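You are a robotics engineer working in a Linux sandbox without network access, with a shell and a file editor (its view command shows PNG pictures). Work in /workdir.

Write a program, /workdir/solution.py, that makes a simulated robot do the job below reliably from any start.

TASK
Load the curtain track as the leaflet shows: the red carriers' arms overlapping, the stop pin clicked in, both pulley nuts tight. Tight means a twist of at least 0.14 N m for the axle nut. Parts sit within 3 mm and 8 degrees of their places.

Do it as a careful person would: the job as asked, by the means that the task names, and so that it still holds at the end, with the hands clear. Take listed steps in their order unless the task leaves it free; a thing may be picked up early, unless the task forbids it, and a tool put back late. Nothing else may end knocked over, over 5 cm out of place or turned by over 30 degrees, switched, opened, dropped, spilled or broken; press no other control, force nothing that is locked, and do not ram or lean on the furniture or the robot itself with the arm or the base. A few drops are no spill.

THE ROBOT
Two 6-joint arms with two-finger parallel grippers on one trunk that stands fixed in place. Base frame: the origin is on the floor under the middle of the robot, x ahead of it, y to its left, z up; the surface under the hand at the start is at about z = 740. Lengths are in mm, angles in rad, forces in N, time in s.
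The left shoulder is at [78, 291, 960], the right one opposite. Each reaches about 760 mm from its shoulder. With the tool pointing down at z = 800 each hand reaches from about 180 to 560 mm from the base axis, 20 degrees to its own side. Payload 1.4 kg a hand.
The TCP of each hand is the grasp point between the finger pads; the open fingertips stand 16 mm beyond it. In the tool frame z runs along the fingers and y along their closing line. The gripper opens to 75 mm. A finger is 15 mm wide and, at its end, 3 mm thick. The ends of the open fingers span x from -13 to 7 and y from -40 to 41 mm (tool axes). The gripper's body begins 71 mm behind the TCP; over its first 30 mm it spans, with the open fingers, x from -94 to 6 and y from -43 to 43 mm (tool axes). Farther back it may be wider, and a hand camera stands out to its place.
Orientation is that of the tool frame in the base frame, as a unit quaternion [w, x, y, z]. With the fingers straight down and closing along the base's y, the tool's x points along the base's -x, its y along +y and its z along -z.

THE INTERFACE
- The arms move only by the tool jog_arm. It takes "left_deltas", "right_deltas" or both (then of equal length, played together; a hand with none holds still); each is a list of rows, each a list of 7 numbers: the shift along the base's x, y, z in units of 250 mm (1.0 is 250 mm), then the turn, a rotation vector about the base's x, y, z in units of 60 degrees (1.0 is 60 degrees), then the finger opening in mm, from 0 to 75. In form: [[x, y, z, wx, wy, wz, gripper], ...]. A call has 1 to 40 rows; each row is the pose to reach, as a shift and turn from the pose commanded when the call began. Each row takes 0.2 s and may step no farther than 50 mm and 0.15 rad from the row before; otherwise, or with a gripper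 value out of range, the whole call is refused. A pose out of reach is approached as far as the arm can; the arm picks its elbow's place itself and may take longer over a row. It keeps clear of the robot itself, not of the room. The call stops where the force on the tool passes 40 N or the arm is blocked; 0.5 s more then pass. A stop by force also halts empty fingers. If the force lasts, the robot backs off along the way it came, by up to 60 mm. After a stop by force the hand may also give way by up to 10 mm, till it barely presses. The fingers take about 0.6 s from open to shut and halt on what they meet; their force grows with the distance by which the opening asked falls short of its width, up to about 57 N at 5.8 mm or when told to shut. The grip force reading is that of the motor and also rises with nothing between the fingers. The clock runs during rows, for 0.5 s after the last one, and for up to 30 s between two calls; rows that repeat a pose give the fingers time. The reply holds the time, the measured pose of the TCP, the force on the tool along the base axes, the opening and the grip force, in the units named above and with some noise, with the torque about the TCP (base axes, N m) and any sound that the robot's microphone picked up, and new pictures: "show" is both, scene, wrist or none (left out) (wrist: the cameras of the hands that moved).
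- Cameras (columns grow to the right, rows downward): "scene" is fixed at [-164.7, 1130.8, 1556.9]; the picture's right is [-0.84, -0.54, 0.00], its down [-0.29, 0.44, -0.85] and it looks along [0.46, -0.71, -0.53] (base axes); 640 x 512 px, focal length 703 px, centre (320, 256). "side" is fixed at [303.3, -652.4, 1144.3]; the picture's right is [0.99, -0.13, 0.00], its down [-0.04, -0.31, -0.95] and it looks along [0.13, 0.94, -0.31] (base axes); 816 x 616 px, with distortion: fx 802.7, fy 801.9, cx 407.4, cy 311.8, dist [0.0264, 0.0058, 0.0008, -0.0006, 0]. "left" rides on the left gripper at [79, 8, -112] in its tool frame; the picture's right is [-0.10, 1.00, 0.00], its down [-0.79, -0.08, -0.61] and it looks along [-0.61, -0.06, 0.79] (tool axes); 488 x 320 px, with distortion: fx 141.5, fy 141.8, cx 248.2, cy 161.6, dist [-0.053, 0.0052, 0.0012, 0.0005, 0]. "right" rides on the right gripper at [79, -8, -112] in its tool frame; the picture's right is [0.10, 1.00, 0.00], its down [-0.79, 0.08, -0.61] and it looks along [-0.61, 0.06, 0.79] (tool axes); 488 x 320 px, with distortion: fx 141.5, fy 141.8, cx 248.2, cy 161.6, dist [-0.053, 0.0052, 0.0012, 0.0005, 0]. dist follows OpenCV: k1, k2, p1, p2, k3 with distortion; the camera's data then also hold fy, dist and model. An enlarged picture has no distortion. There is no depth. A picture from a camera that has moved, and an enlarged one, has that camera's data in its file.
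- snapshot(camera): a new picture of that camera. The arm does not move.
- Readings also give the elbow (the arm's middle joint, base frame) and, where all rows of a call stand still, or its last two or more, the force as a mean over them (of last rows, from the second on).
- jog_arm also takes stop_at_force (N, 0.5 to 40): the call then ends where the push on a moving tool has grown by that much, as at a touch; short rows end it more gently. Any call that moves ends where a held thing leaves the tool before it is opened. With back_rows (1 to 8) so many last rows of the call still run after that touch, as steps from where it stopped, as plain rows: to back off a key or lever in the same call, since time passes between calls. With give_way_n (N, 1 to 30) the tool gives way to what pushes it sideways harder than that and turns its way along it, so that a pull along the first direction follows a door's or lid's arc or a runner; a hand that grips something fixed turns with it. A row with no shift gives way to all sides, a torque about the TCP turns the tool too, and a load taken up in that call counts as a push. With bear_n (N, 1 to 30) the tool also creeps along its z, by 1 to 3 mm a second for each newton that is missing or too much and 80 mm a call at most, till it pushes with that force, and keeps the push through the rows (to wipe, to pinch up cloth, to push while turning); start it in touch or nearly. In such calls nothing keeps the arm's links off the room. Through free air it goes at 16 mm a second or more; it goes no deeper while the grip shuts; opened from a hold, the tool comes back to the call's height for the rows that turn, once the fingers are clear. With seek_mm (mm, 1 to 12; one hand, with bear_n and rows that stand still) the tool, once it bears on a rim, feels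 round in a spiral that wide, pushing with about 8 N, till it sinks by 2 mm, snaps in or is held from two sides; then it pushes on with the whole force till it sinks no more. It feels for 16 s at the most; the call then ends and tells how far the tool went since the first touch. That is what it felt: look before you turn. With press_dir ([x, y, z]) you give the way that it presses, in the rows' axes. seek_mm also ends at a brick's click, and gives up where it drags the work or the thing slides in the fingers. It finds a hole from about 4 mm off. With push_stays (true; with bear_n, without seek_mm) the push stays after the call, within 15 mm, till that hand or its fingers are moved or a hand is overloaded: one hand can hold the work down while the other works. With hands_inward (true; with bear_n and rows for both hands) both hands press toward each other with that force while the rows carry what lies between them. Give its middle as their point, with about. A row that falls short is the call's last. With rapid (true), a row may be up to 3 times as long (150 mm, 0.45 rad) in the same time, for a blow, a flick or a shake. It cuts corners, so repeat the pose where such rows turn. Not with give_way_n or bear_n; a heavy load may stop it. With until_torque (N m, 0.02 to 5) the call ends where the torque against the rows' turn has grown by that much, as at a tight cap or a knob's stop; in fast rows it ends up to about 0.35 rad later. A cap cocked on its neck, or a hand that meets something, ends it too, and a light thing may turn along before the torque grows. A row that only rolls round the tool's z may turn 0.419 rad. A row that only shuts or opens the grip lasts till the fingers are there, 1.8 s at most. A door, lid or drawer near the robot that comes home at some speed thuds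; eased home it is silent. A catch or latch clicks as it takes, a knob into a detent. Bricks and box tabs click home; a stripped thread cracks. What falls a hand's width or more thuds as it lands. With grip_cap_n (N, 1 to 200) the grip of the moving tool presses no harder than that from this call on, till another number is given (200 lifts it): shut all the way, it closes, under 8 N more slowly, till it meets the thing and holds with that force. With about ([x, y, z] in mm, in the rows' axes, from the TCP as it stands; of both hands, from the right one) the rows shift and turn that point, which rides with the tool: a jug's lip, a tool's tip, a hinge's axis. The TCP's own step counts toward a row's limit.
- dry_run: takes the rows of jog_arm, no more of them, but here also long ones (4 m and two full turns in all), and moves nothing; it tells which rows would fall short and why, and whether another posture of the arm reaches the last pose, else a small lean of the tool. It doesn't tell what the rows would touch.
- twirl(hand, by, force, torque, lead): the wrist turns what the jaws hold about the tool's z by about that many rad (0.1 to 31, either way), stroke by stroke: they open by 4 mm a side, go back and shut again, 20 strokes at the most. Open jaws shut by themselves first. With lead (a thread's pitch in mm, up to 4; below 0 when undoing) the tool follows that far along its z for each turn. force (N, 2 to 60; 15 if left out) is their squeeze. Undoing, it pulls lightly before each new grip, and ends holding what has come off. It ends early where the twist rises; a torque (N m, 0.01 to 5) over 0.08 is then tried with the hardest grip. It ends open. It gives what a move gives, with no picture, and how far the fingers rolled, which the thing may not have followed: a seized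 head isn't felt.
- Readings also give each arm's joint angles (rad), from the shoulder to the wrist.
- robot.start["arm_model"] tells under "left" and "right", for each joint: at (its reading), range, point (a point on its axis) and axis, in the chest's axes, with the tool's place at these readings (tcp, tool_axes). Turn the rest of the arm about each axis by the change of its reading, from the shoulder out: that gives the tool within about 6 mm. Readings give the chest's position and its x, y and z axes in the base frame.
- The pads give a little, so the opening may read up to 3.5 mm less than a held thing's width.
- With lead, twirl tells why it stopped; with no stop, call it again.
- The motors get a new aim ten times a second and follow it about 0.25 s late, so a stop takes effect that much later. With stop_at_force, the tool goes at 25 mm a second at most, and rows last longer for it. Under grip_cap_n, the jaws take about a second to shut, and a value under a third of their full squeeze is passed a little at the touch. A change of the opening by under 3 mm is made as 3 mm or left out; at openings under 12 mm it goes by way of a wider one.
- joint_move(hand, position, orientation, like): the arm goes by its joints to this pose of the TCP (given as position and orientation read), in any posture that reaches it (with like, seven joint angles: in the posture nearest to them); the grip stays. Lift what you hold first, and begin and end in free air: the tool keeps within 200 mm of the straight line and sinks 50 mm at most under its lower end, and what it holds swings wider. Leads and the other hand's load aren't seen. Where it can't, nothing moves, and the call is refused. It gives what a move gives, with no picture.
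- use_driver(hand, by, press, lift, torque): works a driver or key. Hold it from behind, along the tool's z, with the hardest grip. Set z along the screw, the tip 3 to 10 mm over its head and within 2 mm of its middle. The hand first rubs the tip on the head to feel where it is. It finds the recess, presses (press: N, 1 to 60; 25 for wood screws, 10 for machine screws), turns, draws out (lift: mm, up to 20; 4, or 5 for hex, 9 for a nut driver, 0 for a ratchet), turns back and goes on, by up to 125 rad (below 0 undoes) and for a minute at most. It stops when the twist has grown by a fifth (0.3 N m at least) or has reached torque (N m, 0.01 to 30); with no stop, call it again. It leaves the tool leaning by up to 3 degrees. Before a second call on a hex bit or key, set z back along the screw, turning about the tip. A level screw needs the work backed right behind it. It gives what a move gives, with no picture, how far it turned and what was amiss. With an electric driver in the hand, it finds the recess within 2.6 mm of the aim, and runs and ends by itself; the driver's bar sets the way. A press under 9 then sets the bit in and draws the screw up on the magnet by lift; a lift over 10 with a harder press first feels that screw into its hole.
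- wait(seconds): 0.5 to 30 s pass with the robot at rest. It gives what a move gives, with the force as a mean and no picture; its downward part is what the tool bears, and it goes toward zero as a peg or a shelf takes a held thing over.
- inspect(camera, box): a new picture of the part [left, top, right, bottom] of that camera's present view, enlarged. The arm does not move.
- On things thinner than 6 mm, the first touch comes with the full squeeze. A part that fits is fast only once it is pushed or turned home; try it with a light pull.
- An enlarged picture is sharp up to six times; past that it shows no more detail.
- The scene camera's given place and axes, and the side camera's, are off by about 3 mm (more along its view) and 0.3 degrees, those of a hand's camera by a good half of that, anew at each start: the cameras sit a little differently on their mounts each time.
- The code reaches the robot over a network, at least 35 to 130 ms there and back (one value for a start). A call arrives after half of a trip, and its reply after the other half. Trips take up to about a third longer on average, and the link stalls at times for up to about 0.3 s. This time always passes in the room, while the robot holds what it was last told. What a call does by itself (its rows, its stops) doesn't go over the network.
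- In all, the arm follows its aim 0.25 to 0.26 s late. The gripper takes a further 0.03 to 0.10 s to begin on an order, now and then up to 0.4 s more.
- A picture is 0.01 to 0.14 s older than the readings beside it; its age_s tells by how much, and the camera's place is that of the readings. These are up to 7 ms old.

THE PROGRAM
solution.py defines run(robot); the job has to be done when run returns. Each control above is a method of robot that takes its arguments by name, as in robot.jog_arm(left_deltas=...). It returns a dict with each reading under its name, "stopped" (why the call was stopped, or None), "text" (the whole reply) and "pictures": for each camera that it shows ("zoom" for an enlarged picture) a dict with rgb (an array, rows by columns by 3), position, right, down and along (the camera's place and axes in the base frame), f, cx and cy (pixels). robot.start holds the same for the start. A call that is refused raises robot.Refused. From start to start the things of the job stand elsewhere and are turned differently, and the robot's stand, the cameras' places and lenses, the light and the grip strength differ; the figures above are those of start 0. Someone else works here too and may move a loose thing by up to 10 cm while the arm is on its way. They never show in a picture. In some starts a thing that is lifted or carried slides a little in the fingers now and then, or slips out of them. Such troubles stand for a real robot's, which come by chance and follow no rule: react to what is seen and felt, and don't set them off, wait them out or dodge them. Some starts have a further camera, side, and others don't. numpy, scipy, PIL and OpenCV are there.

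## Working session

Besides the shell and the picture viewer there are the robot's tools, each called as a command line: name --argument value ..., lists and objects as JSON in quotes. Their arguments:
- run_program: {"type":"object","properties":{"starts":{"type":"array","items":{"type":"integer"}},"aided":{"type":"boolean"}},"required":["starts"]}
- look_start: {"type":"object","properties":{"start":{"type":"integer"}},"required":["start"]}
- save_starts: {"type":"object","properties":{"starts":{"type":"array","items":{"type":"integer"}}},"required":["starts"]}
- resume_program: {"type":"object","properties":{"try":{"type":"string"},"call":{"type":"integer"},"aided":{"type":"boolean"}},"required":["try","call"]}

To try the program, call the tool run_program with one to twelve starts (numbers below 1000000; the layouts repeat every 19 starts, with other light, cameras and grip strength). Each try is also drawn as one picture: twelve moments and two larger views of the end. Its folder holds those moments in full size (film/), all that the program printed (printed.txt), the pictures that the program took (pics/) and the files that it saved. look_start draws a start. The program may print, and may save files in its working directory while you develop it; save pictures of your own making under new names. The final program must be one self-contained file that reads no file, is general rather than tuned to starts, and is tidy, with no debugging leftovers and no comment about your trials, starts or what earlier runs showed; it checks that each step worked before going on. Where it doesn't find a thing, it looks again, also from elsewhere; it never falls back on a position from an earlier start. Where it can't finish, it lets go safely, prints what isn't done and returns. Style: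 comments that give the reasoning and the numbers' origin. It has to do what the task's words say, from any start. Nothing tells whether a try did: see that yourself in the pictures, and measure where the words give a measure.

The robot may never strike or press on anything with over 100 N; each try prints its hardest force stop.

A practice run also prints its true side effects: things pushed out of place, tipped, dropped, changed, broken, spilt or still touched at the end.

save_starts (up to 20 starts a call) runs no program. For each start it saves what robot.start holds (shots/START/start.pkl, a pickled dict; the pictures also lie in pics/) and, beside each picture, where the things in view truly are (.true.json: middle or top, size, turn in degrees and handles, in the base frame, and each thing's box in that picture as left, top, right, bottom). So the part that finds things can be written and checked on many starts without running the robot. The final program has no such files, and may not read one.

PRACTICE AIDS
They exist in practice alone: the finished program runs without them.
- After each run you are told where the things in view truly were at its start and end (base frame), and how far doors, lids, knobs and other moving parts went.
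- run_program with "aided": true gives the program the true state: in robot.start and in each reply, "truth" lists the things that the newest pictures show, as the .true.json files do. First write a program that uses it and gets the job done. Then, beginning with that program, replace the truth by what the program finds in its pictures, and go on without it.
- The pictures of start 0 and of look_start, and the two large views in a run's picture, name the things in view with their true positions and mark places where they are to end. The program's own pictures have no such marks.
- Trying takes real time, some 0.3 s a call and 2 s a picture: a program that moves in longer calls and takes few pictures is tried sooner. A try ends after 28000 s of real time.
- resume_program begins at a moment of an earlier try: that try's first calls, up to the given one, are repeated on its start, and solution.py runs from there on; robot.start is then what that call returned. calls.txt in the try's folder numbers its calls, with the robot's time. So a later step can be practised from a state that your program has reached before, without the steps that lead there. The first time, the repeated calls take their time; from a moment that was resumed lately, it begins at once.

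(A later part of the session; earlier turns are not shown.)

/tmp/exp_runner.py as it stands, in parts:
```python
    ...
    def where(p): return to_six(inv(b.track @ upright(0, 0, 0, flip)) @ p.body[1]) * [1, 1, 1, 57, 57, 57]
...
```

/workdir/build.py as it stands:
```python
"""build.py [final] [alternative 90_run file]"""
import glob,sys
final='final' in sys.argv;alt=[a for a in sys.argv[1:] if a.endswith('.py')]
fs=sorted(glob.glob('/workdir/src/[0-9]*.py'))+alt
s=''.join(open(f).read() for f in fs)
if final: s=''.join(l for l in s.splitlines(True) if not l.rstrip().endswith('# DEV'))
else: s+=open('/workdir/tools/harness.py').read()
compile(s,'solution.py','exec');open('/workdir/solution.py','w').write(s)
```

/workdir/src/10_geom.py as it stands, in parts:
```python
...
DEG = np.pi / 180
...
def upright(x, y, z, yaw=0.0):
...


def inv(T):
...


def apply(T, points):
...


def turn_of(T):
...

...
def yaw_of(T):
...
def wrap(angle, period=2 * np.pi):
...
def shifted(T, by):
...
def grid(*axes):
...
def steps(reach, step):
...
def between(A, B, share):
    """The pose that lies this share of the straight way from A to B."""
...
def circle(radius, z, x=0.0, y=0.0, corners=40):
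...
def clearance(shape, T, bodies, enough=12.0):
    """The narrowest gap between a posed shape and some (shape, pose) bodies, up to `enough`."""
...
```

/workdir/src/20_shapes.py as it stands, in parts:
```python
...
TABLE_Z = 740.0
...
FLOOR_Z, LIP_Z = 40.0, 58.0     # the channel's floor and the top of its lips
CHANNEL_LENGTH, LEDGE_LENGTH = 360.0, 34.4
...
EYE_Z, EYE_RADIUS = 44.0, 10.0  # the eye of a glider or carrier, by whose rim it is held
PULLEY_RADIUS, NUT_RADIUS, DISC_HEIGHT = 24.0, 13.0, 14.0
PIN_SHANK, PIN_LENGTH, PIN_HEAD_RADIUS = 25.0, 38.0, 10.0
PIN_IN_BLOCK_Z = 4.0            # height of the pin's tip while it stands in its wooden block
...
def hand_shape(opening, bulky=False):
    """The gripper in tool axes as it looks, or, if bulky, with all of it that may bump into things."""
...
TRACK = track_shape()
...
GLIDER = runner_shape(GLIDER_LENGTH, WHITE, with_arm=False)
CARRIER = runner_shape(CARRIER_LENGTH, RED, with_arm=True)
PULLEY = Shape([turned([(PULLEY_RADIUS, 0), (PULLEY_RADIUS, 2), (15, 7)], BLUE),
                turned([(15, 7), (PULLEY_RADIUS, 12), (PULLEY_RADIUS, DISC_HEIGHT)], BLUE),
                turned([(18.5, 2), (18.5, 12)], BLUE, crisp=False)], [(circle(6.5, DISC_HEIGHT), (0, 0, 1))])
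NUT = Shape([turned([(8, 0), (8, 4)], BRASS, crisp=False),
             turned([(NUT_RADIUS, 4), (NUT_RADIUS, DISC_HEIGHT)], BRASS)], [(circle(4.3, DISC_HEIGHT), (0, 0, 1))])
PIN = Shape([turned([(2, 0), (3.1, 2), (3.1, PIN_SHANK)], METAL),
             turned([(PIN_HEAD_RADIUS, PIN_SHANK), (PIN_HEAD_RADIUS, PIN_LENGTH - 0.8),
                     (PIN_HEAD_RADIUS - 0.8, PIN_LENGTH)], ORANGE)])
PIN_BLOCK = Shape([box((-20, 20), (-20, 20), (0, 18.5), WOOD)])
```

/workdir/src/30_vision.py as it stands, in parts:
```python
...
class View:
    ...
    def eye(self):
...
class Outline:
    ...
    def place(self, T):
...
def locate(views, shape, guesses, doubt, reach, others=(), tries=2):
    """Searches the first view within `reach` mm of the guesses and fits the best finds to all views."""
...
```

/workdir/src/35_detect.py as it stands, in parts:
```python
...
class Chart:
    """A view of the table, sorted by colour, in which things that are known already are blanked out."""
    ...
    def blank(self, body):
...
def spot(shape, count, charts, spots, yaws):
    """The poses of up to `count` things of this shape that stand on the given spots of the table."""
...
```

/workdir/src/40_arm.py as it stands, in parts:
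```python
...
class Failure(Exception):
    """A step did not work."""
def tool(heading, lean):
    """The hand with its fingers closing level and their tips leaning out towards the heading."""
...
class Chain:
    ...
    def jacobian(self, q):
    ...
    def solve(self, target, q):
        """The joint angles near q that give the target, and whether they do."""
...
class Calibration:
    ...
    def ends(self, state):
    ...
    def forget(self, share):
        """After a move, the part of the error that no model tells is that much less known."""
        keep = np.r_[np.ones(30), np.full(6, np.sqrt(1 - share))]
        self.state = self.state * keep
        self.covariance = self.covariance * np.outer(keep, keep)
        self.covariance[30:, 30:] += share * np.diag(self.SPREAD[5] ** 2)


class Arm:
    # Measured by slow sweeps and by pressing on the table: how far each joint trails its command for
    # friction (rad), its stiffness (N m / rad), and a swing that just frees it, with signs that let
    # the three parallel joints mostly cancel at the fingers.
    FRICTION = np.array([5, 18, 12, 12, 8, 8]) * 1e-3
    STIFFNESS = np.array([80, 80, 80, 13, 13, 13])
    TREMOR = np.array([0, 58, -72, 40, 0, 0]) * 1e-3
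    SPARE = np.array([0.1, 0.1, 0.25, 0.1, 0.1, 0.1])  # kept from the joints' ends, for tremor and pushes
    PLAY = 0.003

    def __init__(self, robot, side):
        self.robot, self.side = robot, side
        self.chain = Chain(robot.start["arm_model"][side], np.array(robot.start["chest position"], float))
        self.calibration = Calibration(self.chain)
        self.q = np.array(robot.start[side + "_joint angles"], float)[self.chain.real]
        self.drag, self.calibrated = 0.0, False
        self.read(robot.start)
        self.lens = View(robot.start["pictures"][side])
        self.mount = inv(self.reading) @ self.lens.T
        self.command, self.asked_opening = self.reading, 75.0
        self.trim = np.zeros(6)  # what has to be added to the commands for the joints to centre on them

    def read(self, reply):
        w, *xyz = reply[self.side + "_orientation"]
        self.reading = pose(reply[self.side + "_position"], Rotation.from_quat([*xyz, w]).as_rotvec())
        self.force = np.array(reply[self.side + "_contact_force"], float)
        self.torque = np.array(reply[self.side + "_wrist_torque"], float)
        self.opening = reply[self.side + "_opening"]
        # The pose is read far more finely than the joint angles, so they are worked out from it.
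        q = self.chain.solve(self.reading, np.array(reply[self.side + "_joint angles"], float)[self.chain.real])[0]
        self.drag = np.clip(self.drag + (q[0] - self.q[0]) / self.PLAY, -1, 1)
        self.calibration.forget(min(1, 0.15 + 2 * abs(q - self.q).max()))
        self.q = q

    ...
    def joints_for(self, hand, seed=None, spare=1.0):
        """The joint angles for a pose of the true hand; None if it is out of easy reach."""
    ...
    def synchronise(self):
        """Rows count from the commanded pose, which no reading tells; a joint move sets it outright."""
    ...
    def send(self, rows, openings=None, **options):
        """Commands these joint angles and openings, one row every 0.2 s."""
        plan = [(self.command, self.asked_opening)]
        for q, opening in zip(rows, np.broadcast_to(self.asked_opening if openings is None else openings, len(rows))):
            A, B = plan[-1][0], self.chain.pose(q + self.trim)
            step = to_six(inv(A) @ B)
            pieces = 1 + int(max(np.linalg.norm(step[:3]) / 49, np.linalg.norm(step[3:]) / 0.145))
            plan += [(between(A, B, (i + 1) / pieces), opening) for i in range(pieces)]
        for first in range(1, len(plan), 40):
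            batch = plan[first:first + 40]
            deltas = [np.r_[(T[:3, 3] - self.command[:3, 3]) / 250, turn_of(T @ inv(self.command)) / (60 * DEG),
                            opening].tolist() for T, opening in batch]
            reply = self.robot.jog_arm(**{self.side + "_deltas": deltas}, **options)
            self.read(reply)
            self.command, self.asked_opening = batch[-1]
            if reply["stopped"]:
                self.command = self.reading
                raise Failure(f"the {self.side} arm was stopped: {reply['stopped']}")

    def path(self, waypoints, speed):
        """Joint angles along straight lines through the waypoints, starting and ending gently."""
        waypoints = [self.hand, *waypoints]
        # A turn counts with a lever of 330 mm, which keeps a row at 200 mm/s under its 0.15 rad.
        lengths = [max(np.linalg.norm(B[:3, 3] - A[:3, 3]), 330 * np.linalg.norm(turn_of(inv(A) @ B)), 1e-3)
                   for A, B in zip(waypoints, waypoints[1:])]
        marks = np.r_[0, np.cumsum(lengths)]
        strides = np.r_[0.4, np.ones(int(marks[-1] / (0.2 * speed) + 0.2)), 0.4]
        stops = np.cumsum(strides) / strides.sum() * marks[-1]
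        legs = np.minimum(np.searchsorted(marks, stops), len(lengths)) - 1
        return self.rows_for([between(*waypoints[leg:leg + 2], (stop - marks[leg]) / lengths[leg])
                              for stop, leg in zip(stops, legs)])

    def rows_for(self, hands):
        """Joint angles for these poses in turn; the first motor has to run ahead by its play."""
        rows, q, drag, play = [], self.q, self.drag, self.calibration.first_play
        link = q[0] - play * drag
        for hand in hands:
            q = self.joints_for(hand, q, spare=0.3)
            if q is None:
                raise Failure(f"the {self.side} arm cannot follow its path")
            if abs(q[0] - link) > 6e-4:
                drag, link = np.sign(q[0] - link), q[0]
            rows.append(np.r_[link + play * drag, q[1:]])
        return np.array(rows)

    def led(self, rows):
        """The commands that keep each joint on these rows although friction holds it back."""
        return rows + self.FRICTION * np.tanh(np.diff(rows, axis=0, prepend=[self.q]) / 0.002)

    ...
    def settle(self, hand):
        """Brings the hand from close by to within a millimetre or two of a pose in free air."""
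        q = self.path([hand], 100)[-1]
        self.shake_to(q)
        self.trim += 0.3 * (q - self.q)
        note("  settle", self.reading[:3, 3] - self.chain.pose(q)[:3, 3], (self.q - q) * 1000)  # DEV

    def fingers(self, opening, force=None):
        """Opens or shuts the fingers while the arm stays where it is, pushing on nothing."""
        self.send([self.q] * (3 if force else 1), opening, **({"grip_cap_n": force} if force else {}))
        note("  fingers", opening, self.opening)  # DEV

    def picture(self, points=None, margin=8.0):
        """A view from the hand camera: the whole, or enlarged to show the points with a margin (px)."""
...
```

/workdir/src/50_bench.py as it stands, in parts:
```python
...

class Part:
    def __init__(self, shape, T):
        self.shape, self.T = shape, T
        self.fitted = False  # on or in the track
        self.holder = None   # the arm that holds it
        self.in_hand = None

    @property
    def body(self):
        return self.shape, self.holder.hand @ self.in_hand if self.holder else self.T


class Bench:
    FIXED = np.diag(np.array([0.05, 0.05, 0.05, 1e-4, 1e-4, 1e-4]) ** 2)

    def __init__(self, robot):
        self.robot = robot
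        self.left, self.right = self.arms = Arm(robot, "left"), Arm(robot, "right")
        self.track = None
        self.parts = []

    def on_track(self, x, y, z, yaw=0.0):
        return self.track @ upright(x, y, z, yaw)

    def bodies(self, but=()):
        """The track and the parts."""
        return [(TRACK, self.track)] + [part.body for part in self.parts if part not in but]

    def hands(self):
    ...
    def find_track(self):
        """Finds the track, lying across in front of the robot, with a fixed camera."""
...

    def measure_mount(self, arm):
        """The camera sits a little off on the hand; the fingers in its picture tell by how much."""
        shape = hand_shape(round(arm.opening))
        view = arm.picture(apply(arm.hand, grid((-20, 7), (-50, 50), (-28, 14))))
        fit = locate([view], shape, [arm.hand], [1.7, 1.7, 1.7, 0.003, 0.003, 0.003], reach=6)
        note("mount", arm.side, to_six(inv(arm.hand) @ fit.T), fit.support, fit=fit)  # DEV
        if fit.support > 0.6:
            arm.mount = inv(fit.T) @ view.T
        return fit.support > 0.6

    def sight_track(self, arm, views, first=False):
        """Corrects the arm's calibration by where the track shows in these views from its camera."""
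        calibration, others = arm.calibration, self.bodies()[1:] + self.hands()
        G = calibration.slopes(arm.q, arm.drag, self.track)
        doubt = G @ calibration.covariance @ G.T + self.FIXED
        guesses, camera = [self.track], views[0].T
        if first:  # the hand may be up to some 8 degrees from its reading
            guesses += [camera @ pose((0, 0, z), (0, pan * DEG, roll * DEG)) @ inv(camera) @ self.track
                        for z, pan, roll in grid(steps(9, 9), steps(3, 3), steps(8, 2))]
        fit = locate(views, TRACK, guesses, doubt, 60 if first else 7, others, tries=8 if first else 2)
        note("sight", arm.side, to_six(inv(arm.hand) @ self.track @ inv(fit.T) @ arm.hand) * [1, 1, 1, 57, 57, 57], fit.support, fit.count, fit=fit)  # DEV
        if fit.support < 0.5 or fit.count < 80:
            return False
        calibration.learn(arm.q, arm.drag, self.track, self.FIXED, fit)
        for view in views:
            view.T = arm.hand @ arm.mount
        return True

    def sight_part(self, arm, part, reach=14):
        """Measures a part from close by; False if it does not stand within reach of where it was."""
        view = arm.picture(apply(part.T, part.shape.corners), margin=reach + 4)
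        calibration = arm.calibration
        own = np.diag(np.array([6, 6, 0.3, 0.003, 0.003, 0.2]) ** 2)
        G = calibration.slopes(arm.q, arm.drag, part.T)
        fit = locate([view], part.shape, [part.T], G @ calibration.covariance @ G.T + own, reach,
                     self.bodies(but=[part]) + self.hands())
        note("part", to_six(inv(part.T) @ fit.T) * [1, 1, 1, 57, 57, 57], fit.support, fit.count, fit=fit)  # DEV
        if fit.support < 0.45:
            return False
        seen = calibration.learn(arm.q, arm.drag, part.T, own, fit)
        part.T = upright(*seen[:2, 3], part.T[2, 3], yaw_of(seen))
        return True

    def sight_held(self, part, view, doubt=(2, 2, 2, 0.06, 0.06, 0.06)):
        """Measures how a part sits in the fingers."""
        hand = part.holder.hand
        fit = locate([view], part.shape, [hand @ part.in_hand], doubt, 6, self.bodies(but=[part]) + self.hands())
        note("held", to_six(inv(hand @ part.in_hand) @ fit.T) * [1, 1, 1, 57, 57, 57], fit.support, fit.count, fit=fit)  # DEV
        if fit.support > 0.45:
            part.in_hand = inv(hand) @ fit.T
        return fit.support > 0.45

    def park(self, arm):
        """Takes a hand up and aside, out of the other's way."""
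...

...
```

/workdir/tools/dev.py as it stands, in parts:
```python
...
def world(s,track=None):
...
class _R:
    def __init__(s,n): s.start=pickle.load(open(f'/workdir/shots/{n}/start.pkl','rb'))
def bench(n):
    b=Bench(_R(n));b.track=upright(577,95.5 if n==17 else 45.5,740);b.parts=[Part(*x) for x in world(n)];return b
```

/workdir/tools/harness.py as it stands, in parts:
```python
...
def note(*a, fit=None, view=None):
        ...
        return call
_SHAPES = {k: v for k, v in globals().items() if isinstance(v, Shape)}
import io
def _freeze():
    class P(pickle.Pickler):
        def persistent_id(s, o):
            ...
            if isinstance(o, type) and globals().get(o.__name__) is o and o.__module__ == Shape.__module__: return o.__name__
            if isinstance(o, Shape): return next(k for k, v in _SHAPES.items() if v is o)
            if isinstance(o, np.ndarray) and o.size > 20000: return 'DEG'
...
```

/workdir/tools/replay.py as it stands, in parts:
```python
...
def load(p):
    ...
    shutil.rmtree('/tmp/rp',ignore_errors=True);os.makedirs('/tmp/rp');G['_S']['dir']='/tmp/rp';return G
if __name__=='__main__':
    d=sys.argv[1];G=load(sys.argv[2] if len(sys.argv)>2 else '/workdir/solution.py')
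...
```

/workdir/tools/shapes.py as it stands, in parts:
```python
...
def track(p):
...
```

```bash
cd /workdir && cp -r src /tmp/src_old && python - <<'EOF'
import re
p='src/40_arm.py';s=open(p).read()
a=s.index('    # Measured by slow sweeps');b=s.index('    def __init__(self, robot, side)')
s=s[:a]+'''    # Measured by small moves and by pressing on the table: how far friction leaves each joint behind
    # its command (rad; turning backward, then forward), the scatter of that, and its stiffness (N m / rad).
    FRICTION = np.array([[3.6, 18, 11, 8, 6, 8.5], [3.6, 14, 9, 6.5, 6.5, 7.5]]) * 1e-3
    SCATTER = np.array([2.5, 2, 5, 5, 2.3, 2.3]) * 1e-3
    STIFFNESS = np.array([80, 80, 80, 13, 13, 13])
    SPARE = np.array([0.1, 0.1, 0.25, 0.1, 0.1, 0.1])  # kept from the joints' ends, for corrections and pushes
    PLAY = 0.003

'''+s[b:]
s=s.replace('''        self.trim = np.zeros(6)  # what has to be added to the commands for the joints to centre on them
''','')
s=s.replace('self.chain.pose(q + self.trim)','self.chain.pose(q)')
a=s.index('    def path(self');b=s.index('    def rows_for')
s=s[:a]+s[b:]
a=s.index('    def led(self');b=s.index('    def fingers')
s=s[:a]+'''    def lead(self, way):
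        """How far the commands have to run ahead of joints that turn these ways (-1 to 1)."""
        return way * np.where(way < 0, *self.FRICTION)

    def bearing(self, q, down):
        """What has to be added to the commands for the hand to bear down with this force (N)."""
        return -down * 1e-3 * self.chain.jacobian(q)[2] / self.STIFFNESS

    def move(self, *waypoints, speed=170.0, opening=None, down=0.0):
        """Goes straight from pose to pose, slowing at each, and ends about 2 mm from the last."""
        hands = []
        for A, B in zip([self.hand, *waypoints], waypoints):
            # A turn counts with a lever of 260 mm, which keeps a row at full speed under its 0.15 rad.
            length = max(np.linalg.norm(B[:3, 3] - A[:3, 3]), 260 * np.linalg.norm(turn_of(inv(A) @ B)))
            strides = np.r_[0.4, np.ones(int(length / (0.2 * speed) + 0.2)), 0.4]
            hands += [between(A, B, share) for share in np.cumsum(strides) / strides.sum() if length > 0.01]
        rows = self.rows_for(hands or waypoints)
        leads = self.lead(np.tanh(np.diff(rows, axis=0, prepend=[self.q]) / 0.002))
        self.send([q + lead + self.bearing(q, down) for q, lead in zip(rows, leads)], opening)
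        note("  move", len(rows), self.hand[:3, 3] - waypoints[-1][:3, 3], self.force)  # DEV

    def aim(self, hand, tolerance, tries=8):
        """Nudges the hand from close by until it is within the tolerance (mm along x, y, z) of a pose.

        A joint that is started sticks again at a chance place, so only those few are started whose
        help is worth their scatter.
        """
        scale = 1 / np.r_[tolerance, np.full(3, 2 * DEG)]
        boost = np.zeros(6)
        for _ in range(tries):
            miss = scale * np.r_[hand[:3, 3] - self.hand[:3, 3], turn_of(hand @ inv(self.hand))]
            if abs(miss[:3]).max() < 1:
                break
            J = scale[:, None] * self.chain.jacobian(self.q)
            choices = [used * np.linalg.lstsq(J * used, miss, rcond=1e-6)[0] for used in grid(*[(0, 1)] * 6)[1:]]
            step = min(choices, key=lambda s: ((J @ s - miss) ** 2).sum() + ((J * self.SCATTER * (s != 0)) ** 2).sum())
            before, way = self.q, np.sign(step)
            self.send([before + step + self.lead(way) + way * boost])
            boost = np.where((self.q - before) * way < 0.4 * abs(step), boost + 0.002, 0)
        note("  aim", _, self.hand[:3, 3] - hand[:3, 3], self.force)  # DEV

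'''+s[b:]
s=s.replace('''        self.covariance[30:, 30:] += share * np.diag(self.SPREAD[5] ** 2)''','''        self.covariance[30:, 30:] += max(share, 0.15) * np.diag(self.SPREAD[5] ** 2)''')
s=s.replace('min(1, 0.15 + 2 * abs(q - self.q).max())','min(1, 2 * abs(q - self.q).max())')
open(p,'w').write(s)

p='src/50_bench.py';s=open(p).read()
a=s.index('class Part');b=s.index('class Bench')
s=s[:a]+'''class Kind:
    """A sort of part: how many the kit has, and where, how wide and from which headings it is gripped."""

    def __init__(self, name, shape, count, grip_z, width, headings):
        self.name, self.shape, self.count = name, shape, count
        self.grip_z, self.width, self.headings = grip_z, width, headings

    def grip(self, heading, lean):
        """The hand's pose in the part's axes. The part is taken 6 mm from the fingers' ends."""
        return pose((0, 0, self.grip_z)) @ tool(heading * DEG, lean * DEG) @ pose((-1, 0, -9))


ANY_HEADING = range(-180, 180, 15)
PINS = Kind("stop pin", PIN, 1, PIN_LENGTH - 3, 2 * PIN_HEAD_RADIUS, ANY_HEADING)
CARRIERS = Kind("carrier", CARRIER, 2, EYE_Z - 1.5, 2 * EYE_RADIUS, (0, 180))
PULLEYS = Kind("pulley", PULLEY, 2, DISC_HEIGHT - 1.5, 2 * PULLEY_RADIUS, ANY_HEADING)
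GLIDERS = Kind("glider", GLIDER, 8, EYE_Z - 1.5, 2 * EYE_RADIUS, (0, 180))
NUTS = Kind("nut", NUT, 2, DISC_HEIGHT - 3.5, 2 * NUT_RADIUS, ANY_HEADING)


class Part:
    def __init__(self, kind, T):
        self.kind, self.shape, self.T = kind, kind.shape, T
        self.fitted = False  # on or in the track
        self.holder = None   # the arm that holds it
        self.in_hand = None  # its pose in that hand's axes

    @property
    def pose(self):
        return self.holder.hand @ self.in_hand if self.holder else self.T


'''+s[b:]
s=s.replace('''        self.parts = []
''','''        self.parts = []
        self.blocks = []  # the pin's block, once it is found
''')
s=s.replace('''        """The track and the parts."""
        return [(TRACK, self.track)] + [part.body for part in self.parts if part not in but]
''','''        return [(TRACK, self.track), *self.blocks] + [(p.shape, p.pose) for p in self.parts if p not in but]
''')
s=s.replace('''    def bodies(self''','''    def place_of(self, part):
        return apply(inv(self.track), part.pose[:3, 3])

    def bodies(self''')
a=s.index('    def park')
s=s[:a].rstrip()+'\n'
s+='''
    def look(self, part):
        """Measures a held part against the track; gives its place in the track's axes."""
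        arm = part.holder
        close = arm.picture(apply(part.pose, 1.6 * part.shape.corners - (0, 0, 20)))
        self.sight_track(arm, [arm.picture(), close])
        if not (self.sight_held(part, close, 1) or self.sight_held(part, close, 6)):
            raise Failure(f"the {part.kind.name} does not sit in the fingers as it did")
        note("AT", self.place_of(part), part.pose[:2, 2] * 57, wrap(yaw_of(part.pose), np.pi) * 57)  # DEV
        return self.place_of(part)
'''
s=s.replace('''    def sight_held(self, part, view, doubt=(2, 2, 2, 0.06, 0.06, 0.06)):
        """Measures how a part sits in the fingers."""
        hand = part.holder.hand
        fit = locate([view], part.shape, [hand @ part.in_hand], doubt, 6, self.bodies(but=[part]) + self.hands())''','''    def sight_held(self, part, view, slip):
        """Measures how a part sits in the fingers, where it may have slipped by about that many mm."""
        hand, doubt = part.holder.hand, slip * np.array([1, 1, 1, 0.03, 0.03, 0.03])
        fit = locate([view], part.shape, [part.pose], doubt, 5 + slip, self.bodies(but=[part]) + self.hands())''')
open(p,'w').write(s)
EOF
cat > src/60_handling.py <<'EOF'


# ---------------------------------------------------------------------------------------------
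# Finding, taking and carrying the loose parts
# ---------------------------------------------------------------------------------------------

def above(T, height):
    return shifted(T, (0, 0, height))


class Handling(Bench):
    HOVER = 35.0     # the hand stops this far over a part to look at it
    GAP = 16.0       # the fingers open by this much more than the part is wide
    HOLD = 20.0      # N; ample for parts of a few grams

    def held_by(self, arm):
        return next((part for part in self.parts if part.holder is arm), None)

    def travel(self, arm, goal, opening=None):
        """Goes up, across and down to a pose, higher than any part that may stand on the table."""
        part = self.held_by(arm)
        movers = [(hand_shape(round(max(arm.opening, opening or 0)), True), np.eye(4))]
        movers += [(part.shape, part.in_hand)] if part else []
        bodies = self.bodies(but=[part])

        def raised(T, height):
            lowest = min(apply(T @ U, shape.skeleton)[:, 2].min() for shape, U in movers)
            return above(T, max(0, TABLE_Z + height - lowest))

        for height in GLIDER.high[2] + np.array([14, 34, 14 + FLOOR_Z]):
            A, B = raised(arm.hand, height), raised(goal, height)
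            if all(clearance(shape, between(A, B, share) @ U, bodies) > 10
                   for share in np.linspace(0, 1, 25) for shape, U in movers):
                break
        if A[2, 3] > arm.hand[2, 3] + 3:
            arm.move(A, speed=100)
        arm.move(B, goal, opening=opening)

    def park(self, arm):
        """Takes a hand up and aside, out of the other's way."""
        rest = pose((300, 380 if arm is self.left else -380, 980)) @ tool(0, 0)
        if np.linalg.norm(arm.hand[:3, 3] - rest[:3, 3]) > 40:
            self.travel(arm, rest, opening=75)

    def make_room(self, arm):
        self.park(self.right if arm is self.left else self.left)

    def survey(self):
        """Looks the table over with both hand cameras for the parts that are not accounted for."""
        spots = apply(self.track, grid(np.arange(-260, 60, 4), np.arange(-300, 620, 4), [0]))
        charts = []
        for arm, stations in ((self.right, ((-160, 200, 0), (-110, 140, 120))),
                              (self.left, ((260, 210, 0), (90, 200, 0), (220, 150, -110), (440, 200, 0)))):
            self.make_room(arm)
            for y, z, heading in stations:
                choices = [self.on_track(x, y, z) @ tool(heading * DEG, 0) for x in range(-30 if heading else -130, -300, -15)]
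                self.travel(arm, next(T for T in choices if arm.joints_for(T) is not None), opening=75)
                if not arm.calibrated:
                    self.measure_mount(arm)
                ahead = upright(*(arm.hand @ arm.mount)[:2, 3], TABLE_Z, heading * DEG)
                views = [arm.picture(), arm.picture(apply(ahead, grid((-20, 270), (-170, 170), (0, 40))), 0)]
                if self.sight_track(arm, views, first=not arm.calibrated):
                    arm.calibrated = True
                if arm.calibrated:
                    charts.append(Chart(views[1], spots, self.bodies(), self.hands()))
        for kind, yaws in ((PINS, [0]), (CARRIERS, steps(180, 15)), (PULLEYS, [0]), (GLIDERS, steps(90, 15)), (NUTS, [0])):
            missing = kind.count - sum(part.kind is kind for part in self.parts)
            height = PIN_IN_BLOCK_Z if kind is PINS else 0
            for T in spot(kind.shape, missing, charts, spots + (0, 0, height), np.array(yaws) * DEG):
                self.parts.append(Part(kind, T))
                if kind is PINS:
                    self.blocks = [(PIN_BLOCK, upright(*T[:2, 3], TABLE_Z, yaw_of(self.track)))]
                    for chart in charts:
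                        chart.blank(self.blocks[0])

    def room_for_hand(self, arm, part, hand):
        """The gap left round a hand that comes down to a part; negative if it cannot get there."""
        way = [above(hand, height) for height in (0, 15, self.HOVER, 75)]
        if any(arm.joints_for(T) is None for T in way[::3]):
            return -1.0
        shape, bodies = hand_shape(round(part.kind.width + self.GAP), True), self.bodies(but=[part])
        return min(clearance(shape, T, bodies, enough=8) for T in way)

    def grips_for(self, arm, part, headings, leans):
        """The grips by which an arm can take a part, those that lean away from its shoulder first."""
        outward = part.T[:2, 3] - arm.chain.points[0, :2]
        natural = (np.arctan2(outward[1], outward[0]) - yaw_of(part.T)) / DEG
        for room in (7, 2):
            for heading in sorted(headings, key=lambda h: abs(wrap(h - natural, 360))):
                for lean in leans:
                    grip = part.kind.grip(heading, lean)
                    if self.room_for_hand(arm, part, part.T @ grip) > room:
                        yield grip

    def way_out(self, part):
        """How far to draw a part along the table before it can be lifted: it may reach under the track."""
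        bodies = self.bodies(but=[part])

        def merit(by):
            drawn = min(clearance(part.shape, shifted(part.T, share * by), bodies, 1.5) for share in (0.3, 0.6))
            lifted = min(clearance(part.shape, above(shifted(part.T, by), h), bodies[:1], 6) for h in range(0, 60, 8))
            return 2 * drawn + lifted - 0.03 * np.linalg.norm(by)

        if clearance(part.shape, part.T, bodies[:1], 40) >= 40:
            return np.zeros(3)
        return max([np.zeros(3), *circle(12, 0, corners=8), *circle(25, 0, corners=8), *circle(45, 0, corners=8)], key=merit)

    def take(self, arm, part, grip):
        """Picks a part up, looking on the way whether it is still where it was."""
        self.make_room(arm)
        self.travel(arm, above(part.T @ grip, self.HOVER), opening=part.kind.width + self.GAP)
        self.sight_track(arm, [arm.picture()])
        there = self.sight_part(arm, part)
        if there:
            arm.move(above(part.T @ grip, 22), part.T @ grip, speed=60)
            there = self.sight_part(arm, part, reach=6)
        if not there:
            self.parts.remove(part)
            raise Failure(f"a {part.kind.name} is no longer where it was")
        way_out = self.way_out(part)
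        arm.aim(part.T @ grip, (1.5, 2, 1.5))
        self.grasp(arm, part)
        free = shifted(arm.hand, way_out)
        arm.move(free, above(free, 70), speed=80)
        self.look(part)

    def grasp(self, arm, part):
        arm.fingers(0, self.HOLD)
        if not -3.5 < arm.opening - part.kind.width < 1.5:  # the pads give by up to 3.5 mm
            raise Failure(f"the fingers missed the {part.kind.name}")
        part.holder, part.in_hand = arm, inv(arm.hand) @ part.T
        part.in_hand[1, 3] -= apply(part.in_hand, (0, 0, part.kind.grip_z))[1]

    def release(self, part, T, gap):
        """Lets go of a part that rests at T and rises from it."""
        arm = part.holder
        part.holder, part.T = None, T
        arm.fingers(part.kind.width + gap)
        arm.move(above(arm.hand, self.HOVER), speed=60)

    def pass_on(self, part, taker, headings, leans):
        """Sets a part down at a free place where the arm that is to fit it gets the grip it needs."""
        bodies = self.bodies(but=[part])
        spots = apply(self.track, grid(np.arange(-180, -70, 25), np.arange(-80, 480, 25), [0]))
        spots = spots[np.argsort(np.linalg.norm(spots - part.T[:3, 3], axis=1))]
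        yaw = min((-heading * DEG for heading in headings), key=lambda a: abs(wrap(a - yaw_of(part.T))))
        needed = part.kind.grip(-yaw / DEG, leans[0])
        places = [T for T in (upright(*spot_, yaw) for spot_ in spots) if clearance(part.shape, T, bodies, 20) >= 20
                  and all(self.room_for_hand(taker, part, shifted(T, by) @ needed) > 7 for by in circle(15, 0, corners=3))]
        for arm in sorted(self.arms, key=lambda a: np.linalg.norm(a.chain.points[0] - part.T[:3, 3])):
            for grip in self.grips_for(arm, part, part.kind.headings, (20, 30, 10, 40, 0, 50)):
                for T in places:
                    if self.room_for_hand(arm, part, T @ grip) > 7:
                        self.take(arm, part, grip)
                        self.set_down(part, T)
                        return
        raise Failure(f"no hand can take the {part.kind.name} where it is")

    def set_down(self, part, T):
        arm = part.holder
        self.travel(arm, above(T, 15) @ inv(part.in_hand))
        self.look(part)
        arm.move(above(T, -3) @ inv(part.in_hand), speed=30)
        self.release(part, upright(*part.pose[:2, 3], T[2, 3], yaw_of(part.pose)), self.GAP)

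    def fetch(self, arm, kind, headings, leans):
        """Gets a loose part of this kind into the hand, with one of the grips that fitting it needs."""
        if self.held_by(arm):
            return self.held_by(arm)
        if sum(part.kind is kind for part in self.parts) < kind.count:
            self.survey()
        loose = sorted((part for part in self.parts if part.kind is kind and not part.fitted),
                       key=lambda p: (min(abs(wrap(yaw_of(p.T) + h * DEG)) for h in headings) > np.pi / 2, -p.T[1, 3]))
        if not loose:
            raise Failure(f"no {kind.name} is to be seen")
        part = loose[0]
        for _ in range(3):
            for grip in self.grips_for(arm, part, headings, leans):
                self.take(arm, part, grip)
                return part
            self.pass_on(part, arm, headings, leans)
        raise Failure(f"the {kind.name} stays out of reach")
EOF
cat > src/70_job.py <<'EOF'


# ---------------------------------------------------------------------------------------------
# The steps of the leaflet
# ---------------------------------------------------------------------------------------------

class Assembly(Handling):
    def holding(self, part, x, y, z, heading=0.0, pitch=0.0):
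        """The hand's pose that has its part upright at this place on the track, the hand so headed."""
        closing = part.in_hand[1, :2]  # the fingers' closing line in the part's axes
        own = np.arctan2(-closing[0], closing[1])
        if part.kind in (GLIDERS, CARRIERS):
            own = np.pi * round(own / np.pi)
        return self.on_track(x, y, z) @ pose(turn=(pitch, 0, 0)) @ upright(0, 0, 0, heading * DEG - own) @ inv(part.in_hand)

    def load_runner(self, kind, headings, place):
        """Stands a glider or carrier on the ledge and slides it down the channel to its place."""
        arm = self.left
        part = self.fetch(arm, kind, headings, (38, 34, 42))
        start = -part.shape.high[1] - 5
        if not part.fitted:
            self.travel(arm, self.holding(part, 0, start, FLOOR_Z + 12))
            self.look(part)
            arm.move(self.holding(part, 0, start, FLOOR_Z + 5), speed=30)
            arm.aim(self.holding(part, 0, start, FLOOR_Z + 5), (1.2, 2.5, 4))
            arm.move(self.holding(part, 0, start, FLOOR_Z - 2), speed=30)
            self.look(part)
            arm.move(self.holding(part, 0, start + 14, FLOOR_Z - 2), speed=20)
            if self.look(part)[1] < start + 8:
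                arm.move(self.holding(part, 0, start, FLOOR_Z), speed=30)
                raise Failure(f"the {kind.name} caught on the track's mouth")
            part.fitted = True
        self.slide(part, place)

    def slide(self, part, place):
        """Slides a held runner along the channel and leaves it at its place.

        Pushed by its tall eye, the foot tips and wedges under the lips; so it is held half way up its
        play of 1.5 mm and tilted a little the other way. Short moves keep a jam harmless.
        """
        arm = part.holder

        def riding(y, way):
            return self.holding(part, 0, y, FLOOR_Z + 0.75, pitch=way * 0.4 / (part.shape.high[1] - 3))

        y = self.place_of(part)[1]
        for count in range(24):
            way, rest = np.sign(place - y), abs(place - y)
            if rest < 0.9:
                break
            goal = y + way * min(40 if y > 15 else 20, rest)
            if rest > 5:
                arm.move(riding(goal, way), speed=50 if rest > 40 else 30)
            else:
                arm.aim(shifted(arm.hand, (place - y) * self.track[:3, 1]), (3, 0.6, 3), tries=4)
            y = self.place_of(part)[1]
            if abs(goal - y) > 10:
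                note("JAM")  # DEV
                arm.move(riding(self.look(part)[1] - 5 * way, way), speed=30)
            if abs(goal - y) > 10 or rest < 80 or count % 2:
                y = self.look(part)[1]
        self.release(part, self.on_track(0, y, FLOOR_Z, yaw_of(inv(self.track) @ part.pose)), gap=6.5)
        self.sight_track(arm, [arm.picture()])
        self.sight_part(arm, part, reach=8)
        note("FINAL", place, self.place_of(part))  # DEV

    def finish(self):
        while self.todo:
            what, step, *details = self.todo[0]
            note("STEP", what)  # DEV
            for attempt in range(4):
                try:
                    step(*details)
                    break
                except Failure as failure:
                    print(f"{what}: {failure}")
                    note("FAILURE", failure)  # DEV
                    self.recover()
            else:
                return
            self.todo.pop(0)

    def recover(self):
        for arm in self.arms:
            part = self.held_by(arm)
            if part:
                arm.fingers(0, self.HOLD)
                if arm.opening < part.kind.width - 5:
                    self.parts.remove(part)
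            if not self.held_by(arm) and arm.asked_opening == 0:
                arm.fingers(min(75, arm.opening + 8))

    def plan(self):
        self.todo = []
        edge = CHANNEL_LENGTH
        train = [(GLIDERS, (0, 180))] * 4 + [(CARRIERS, (0,)), (CARRIERS, (180,))] + [(GLIDERS, (0, 180))] * 4
        for number, (kind, headings) in enumerate(train, 1):
            half = kind.shape.high[1]
            self.todo.append((f"runner {number} ({kind.name})", self.load_runner, kind, headings, edge - 0.8 - half))
            edge -= 0.8 + 2 * half
EOF
cat > src/90_run.py <<'EOF'


def run(robot):
    job = Assembly(robot)
    job.plan()
    for arm in job.arms:
        arm.synchronise()
        arm.move(pose((300, 380 if arm is job.left else -380, 980)) @ tool(0, 0))
    job.find_track()
    job.survey()
    job.finish()
    for arm in job.arms:
        job.park(arm)
EOF
python - <<'EOF'
p='/workdir/tools/harness.py';s=open(p).read()
s=s.replace("if isinstance(v, Shape)}","if isinstance(v, (Shape, Kind))}").replace("if isinstance(o, Shape): return","if isinstance(o, (Shape, Kind)): return")
open(p,'w').write(s)
p='/workdir/tools/dev.py';s=open(p).read()
s=s.replace("b=Bench(_R(n));","b=Assembly(_R(n));").replace("b.parts=[Part(*x) for x in world(n)]","b.parts=[Part(next(k for k in (PINS,CARRIERS,PULLEYS,GLIDERS,NUTS) if k.shape is s),T) for s,T in world(n)]")
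open(p,'w').write(s)
EOF
cat > tools/fake.py <<'EOF'
"""a kinematic stand-in for the robot with perfect sight: catches slips of the pen, reach and planning trouble
fake.py layout [seed]  (seed scatters the parts by up to 10 cm)"""
import sys;sys.path.insert(0,'/workdir/tools')
import dev,time,traceback
from dev import *
Rot=Rotation
class F:
    class Refused(Exception): pass
    def __init__(s,n):
        s.start=pickle.load(open(f'/workdir/shots/{n}/start.pkl','rb'));s.A={h:Arm(s,h) for h in('left','right')};s.r=dict(s.start,pictures={},text='click',stopped=None);s.t=0;s.n=0;s.worst=[]
    def joint_move(s,**k): return dict(s.r)
    def wait(s,**k): return dict(s.r)
    def jog_arm(s,**k):
        s.n+=1
        for h,a in s.A.items():
            rows=k.get(h+'_deltas')
            if rows is None: continue
            P=a.command;s.t+=.6+.2*len(rows);b=s.job;held=b.held_by(getattr(b,h))
            for r in rows:
                T=pose(turn=np.array(r[3:6])*np.pi/3)@a.command;T[:3,3]=a.command[:3,3]+250*np.array(r[:3])
                assert np.linalg.norm(T[:3,3]-P[:3,3])<50 and np.linalg.norm(turn_of(inv(P)@T))<.15,(T[:3,3]-P[:3,3],turn_of(inv(P)@T));P=T
                a.q,ok=a.chain.solve(T,a.q);assert ok
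                op=r[6]
                near=[p for p in b.parts if np.linalg.norm(apply(T@p.in_hand if p.holder else p.T,(0,0,p.kind.grip_z))-apply(T,(1,0,9)))<6]
                if near: op=max(op,near[0].kind.width-.8)
                if CHECK:
                    c=clearance(hand_shape(round(op),True),T,b.bodies(but=near),4)
                    if held and not held.fitted: c=min(c,clearance(held.shape,T@held.in_hand,b.bodies(but=[held])[1:],4))
                    if c<2: s.worst.append((b.todo[0][0] if b.todo else '',round(float(c),1)))
            a.command=T;x=Rot.from_matrix(T[:3,:3]).as_quat()
            s.r.update({h+'_position':T[:3,3].tolist(),h+'_orientation':[x[3],*x[:3]],h+'_joint angles':np.insert(a.q,2,0).tolist(),h+'_opening':op,h+'_wrist_torque':[0,0,.4]})
        return dict(s.r)
    def snapshot(s,camera): return dict(text='',pictures={camera:s.start['pictures'][camera]})
    def inspect(s,camera,box): return dict(text='',pictures={'zoom':s.start['pictures'][camera]})
CHECK=os.environ.get('CHECK')
Arm.FRICTION=Arm.FRICTION*0;Arm.bearing=lambda s,q,d:0*q
for n in('sight_track','sight_part','sight_held','measure_mount'): setattr(Bench,n,lambda *a,**k:True)
Handling.survey=lambda s,*a:None
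_po=Handling.pass_on
def po(s,part,*a): print('   pass_on',part.kind.name,part.T[:2,3],round(yaw_of(part.T)/DEG),end=' ');_po(s,part,*a);print('->',part.T[:2,3])
Handling.pass_on=po
def go(n,change=None):
    r=F(n);b=r.job=Assembly(r);b0=bench(n);b.track,b.parts=b0.track,b0.parts;t=time.time()
    if change: change(b)
    b.plan()
    for a in b.arms: b.park(a)
    b.finish()
    print(n,'left:',[x[0] for x in b.todo],'sim %.0f calls %d cpu %.0f'%(r.t,r.n,time.time()-t),sorted(set(r.worst)),flush=True)
if __name__=='__main__':
    for n in (map(int,sys.argv[1:]) if sys.argv[1:] else range(19)): go(n)
EOF
python build.py && OMP_NUM_THREADS=1 CHECK=1 python tools/fake.py 2>&1 | tail -60
```

```text
   pass_on glider [597.  22.] 0 runner 7 (glider): no hand can take the glider where it is
   pass_on glider [597.  22.] 0 runner 7 (glider): no hand can take the glider where it is
   pass_on glider [597.  22.] 0 runner 7 (glider): no hand can take the glider where it is
0 left: ['runner 7 (glider)', 'runner 8 (glider)', 'runner 9 (glider)', 'runner 10 (glider)'] sim 186 calls 111 cpu 19 []
   pass_on carrier [545.82 251.5 ] -151 runner 6 (carrier): no hand can take the carrier where it is
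   pass_on carrier [545.82 251.5 ] -151 runner 6 (carrier): no hand can take the carrier where it is
   pass_on carrier [545.82 251.5 ] -151 runner 6 (carrier): no hand can take the carrier where it is
   pass_on carrier [545.82 251.5 ] -151 runner 6 (carrier): no hand can take the carrier where it is
1 left: ['runner 6 (carrier)', 'runner 7 (glider)', 'runner 8 (glider)', 'runner 9 (glider)', 'runner 10 (glider)'] sim 161 calls 95 cpu 15 []
2 left: [] sim 272 calls 166 cpu 8 [('runner 7 (glider)', 1.9)]
3 left: [] sim 271 calls 166 cpu 7 []
   pass_on glider [547.  88.] 32 runner 3 (glider): no hand can take the glider where it is
   pass_on glider [547.  88.] 32 runner 3 (glider): no hand can take the glider where it is
   pass_on glider [547.  88.] 32 runner 3 (glider): no hand can take the glider where it is
   pass_on glider [547.  88.] 32 runner 3 (glider): no hand can take the glider where it is
4 left: ['runner 3 (glider)', 'runner 4 (glider)', 'runner 5 (carrier)', 'runner 6 (carrier)', 'runner 7 (glider)', 'runner 8 (glider)', 'runner 9 (glider)', 'runner 10 (glider)'] sim 71 calls 41 cpu 14 []
   pass_on glider [588. -47.] 11 -> [496.99 -34.5 ]
5 left: [] sim 295 calls 176 cpu 11 []
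   pass_on glider [ 421. -115.] 22 -> [421.99 -34.51]
6 left: [] sim 294 calls 176 cpu 11 []
   pass_on carrier [539.36 248.18] -32 runner 5 (carrier): no hand can take the carrier where it is
   pass_on carrier [539.36 248.18] -32 runner 5 (carrier): no hand can take the carrier where it is
   pass_on carrier [539.36 248.18] -32 runner 5 (carrier): no hand can take the carrier where it is
   pass_on carrier [539.36 248.18] -32 runner 5 (carrier): no hand can take the carrier where it is
7 left: ['runner 5 (carrier)', 'runner 6 (carrier)', 'runner 7 (glider)', 'runner 8 (glider)', 'runner 9 (glider)', 'runner 10 (glider)'] sim 131 calls 78 cpu 15 []
   pass_on glider [602.  13.] -21 runner 7 (glider): no hand can take the glider where it is
   pass_on glider [602.  13.] -21 runner 7 (glider): no hand can take the glider where it is
   pass_on glider [602.  13.] -21 runner 7 (glider): no hand can take the glider where it is
   pass_on glider [602.  13.] -21 runner 7 (glider): no hand can take the glider where it is
8 left: ['runner 7 (glider)', 'runner 8 (glider)', 'runner 9 (glider)', 'runner 10 (glider)'] sim 186 calls 111 cpu 18 []
   pass_on glider [523. 113.] -35 runner 4 (glider): no hand can take the glider where it is
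   pass_on glider [523. 113.] -35 runner 4 (glider): no hand can take the glider where it is
   pass_on glider [523. 113.] -35 runner 4 (glider): no hand can take the glider where it is
   pass_on glider [523. 113.] -35 runner 4 (glider): no hand can take the glider where it is
9 left: ['runner 4 (glider)', 'runner 5 (carrier)', 'runner 6 (carrier)', 'runner 7 (glider)', 'runner 8 (glider)', 'runner 9 (glider)', 'runner 10 (glider)'] sim 102 calls 60 cpu 13 []
   pass_on carrier [546.88 231.04] -156 runner 6 (carrier): no hand can take the carrier where it is
   pass_on carrier [546.88 231.04] -156 runner 6 (carrier): no hand can take the carrier where it is
   pass_on carrier [546.88 231.04] -156 runner 6 (carrier): no hand can take the carrier where it is
   pass_on carrier [546.88 231.04] -156 runner 6 (carrier): no hand can take the carrier where it is
10 left: ['runner 6 (carrier)', 'runner 7 (glider)', 'runner 8 (glider)', 'runner 9 (glider)', 'runner 10 (glider)'] sim 159 calls 95 cpu 17 []
   pass_on glider [544.  12.] -21 -> [496.99  15.51]
11 left: [] sim 286 calls 174 cpu 10 []
Traceback (most recent call last):
  File "/workdir/tools/fake.py", line 50, in <module>
    for n in (map(int,sys.argv[1:]) if sys.argv[1:] else range(19)): go(n)
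                                                                     ~~^^^
  File "/workdir/tools/fake.py", line 46, in go
    for a in b.arms: b.park(a)
                     ~~~~~~^^^
  File "/tmp/lib_3541.py", line 1042, in park
    self.travel(arm, rest, opening=75)
    ~~~~~~~~~~~^^^^^^^^^^^^^^^^^^^^^^^
  File "/tmp/lib_3541.py", line 1036, in travel
    arm.move(B, goal, opening=opening)
    ~~~~~~~~^^^^^^^^^^^^^^^^^^^^^^^^^^
  File "/tmp/lib_3541.py", line 822, in move
    rows = self.rows_for(hands or waypoints)
  File "/tmp/lib_3541.py", line 800, in rows_for
    raise Failure(f"the {self.side} arm cannot follow its path")
dev.Failure: the right arm cannot follow its path
```

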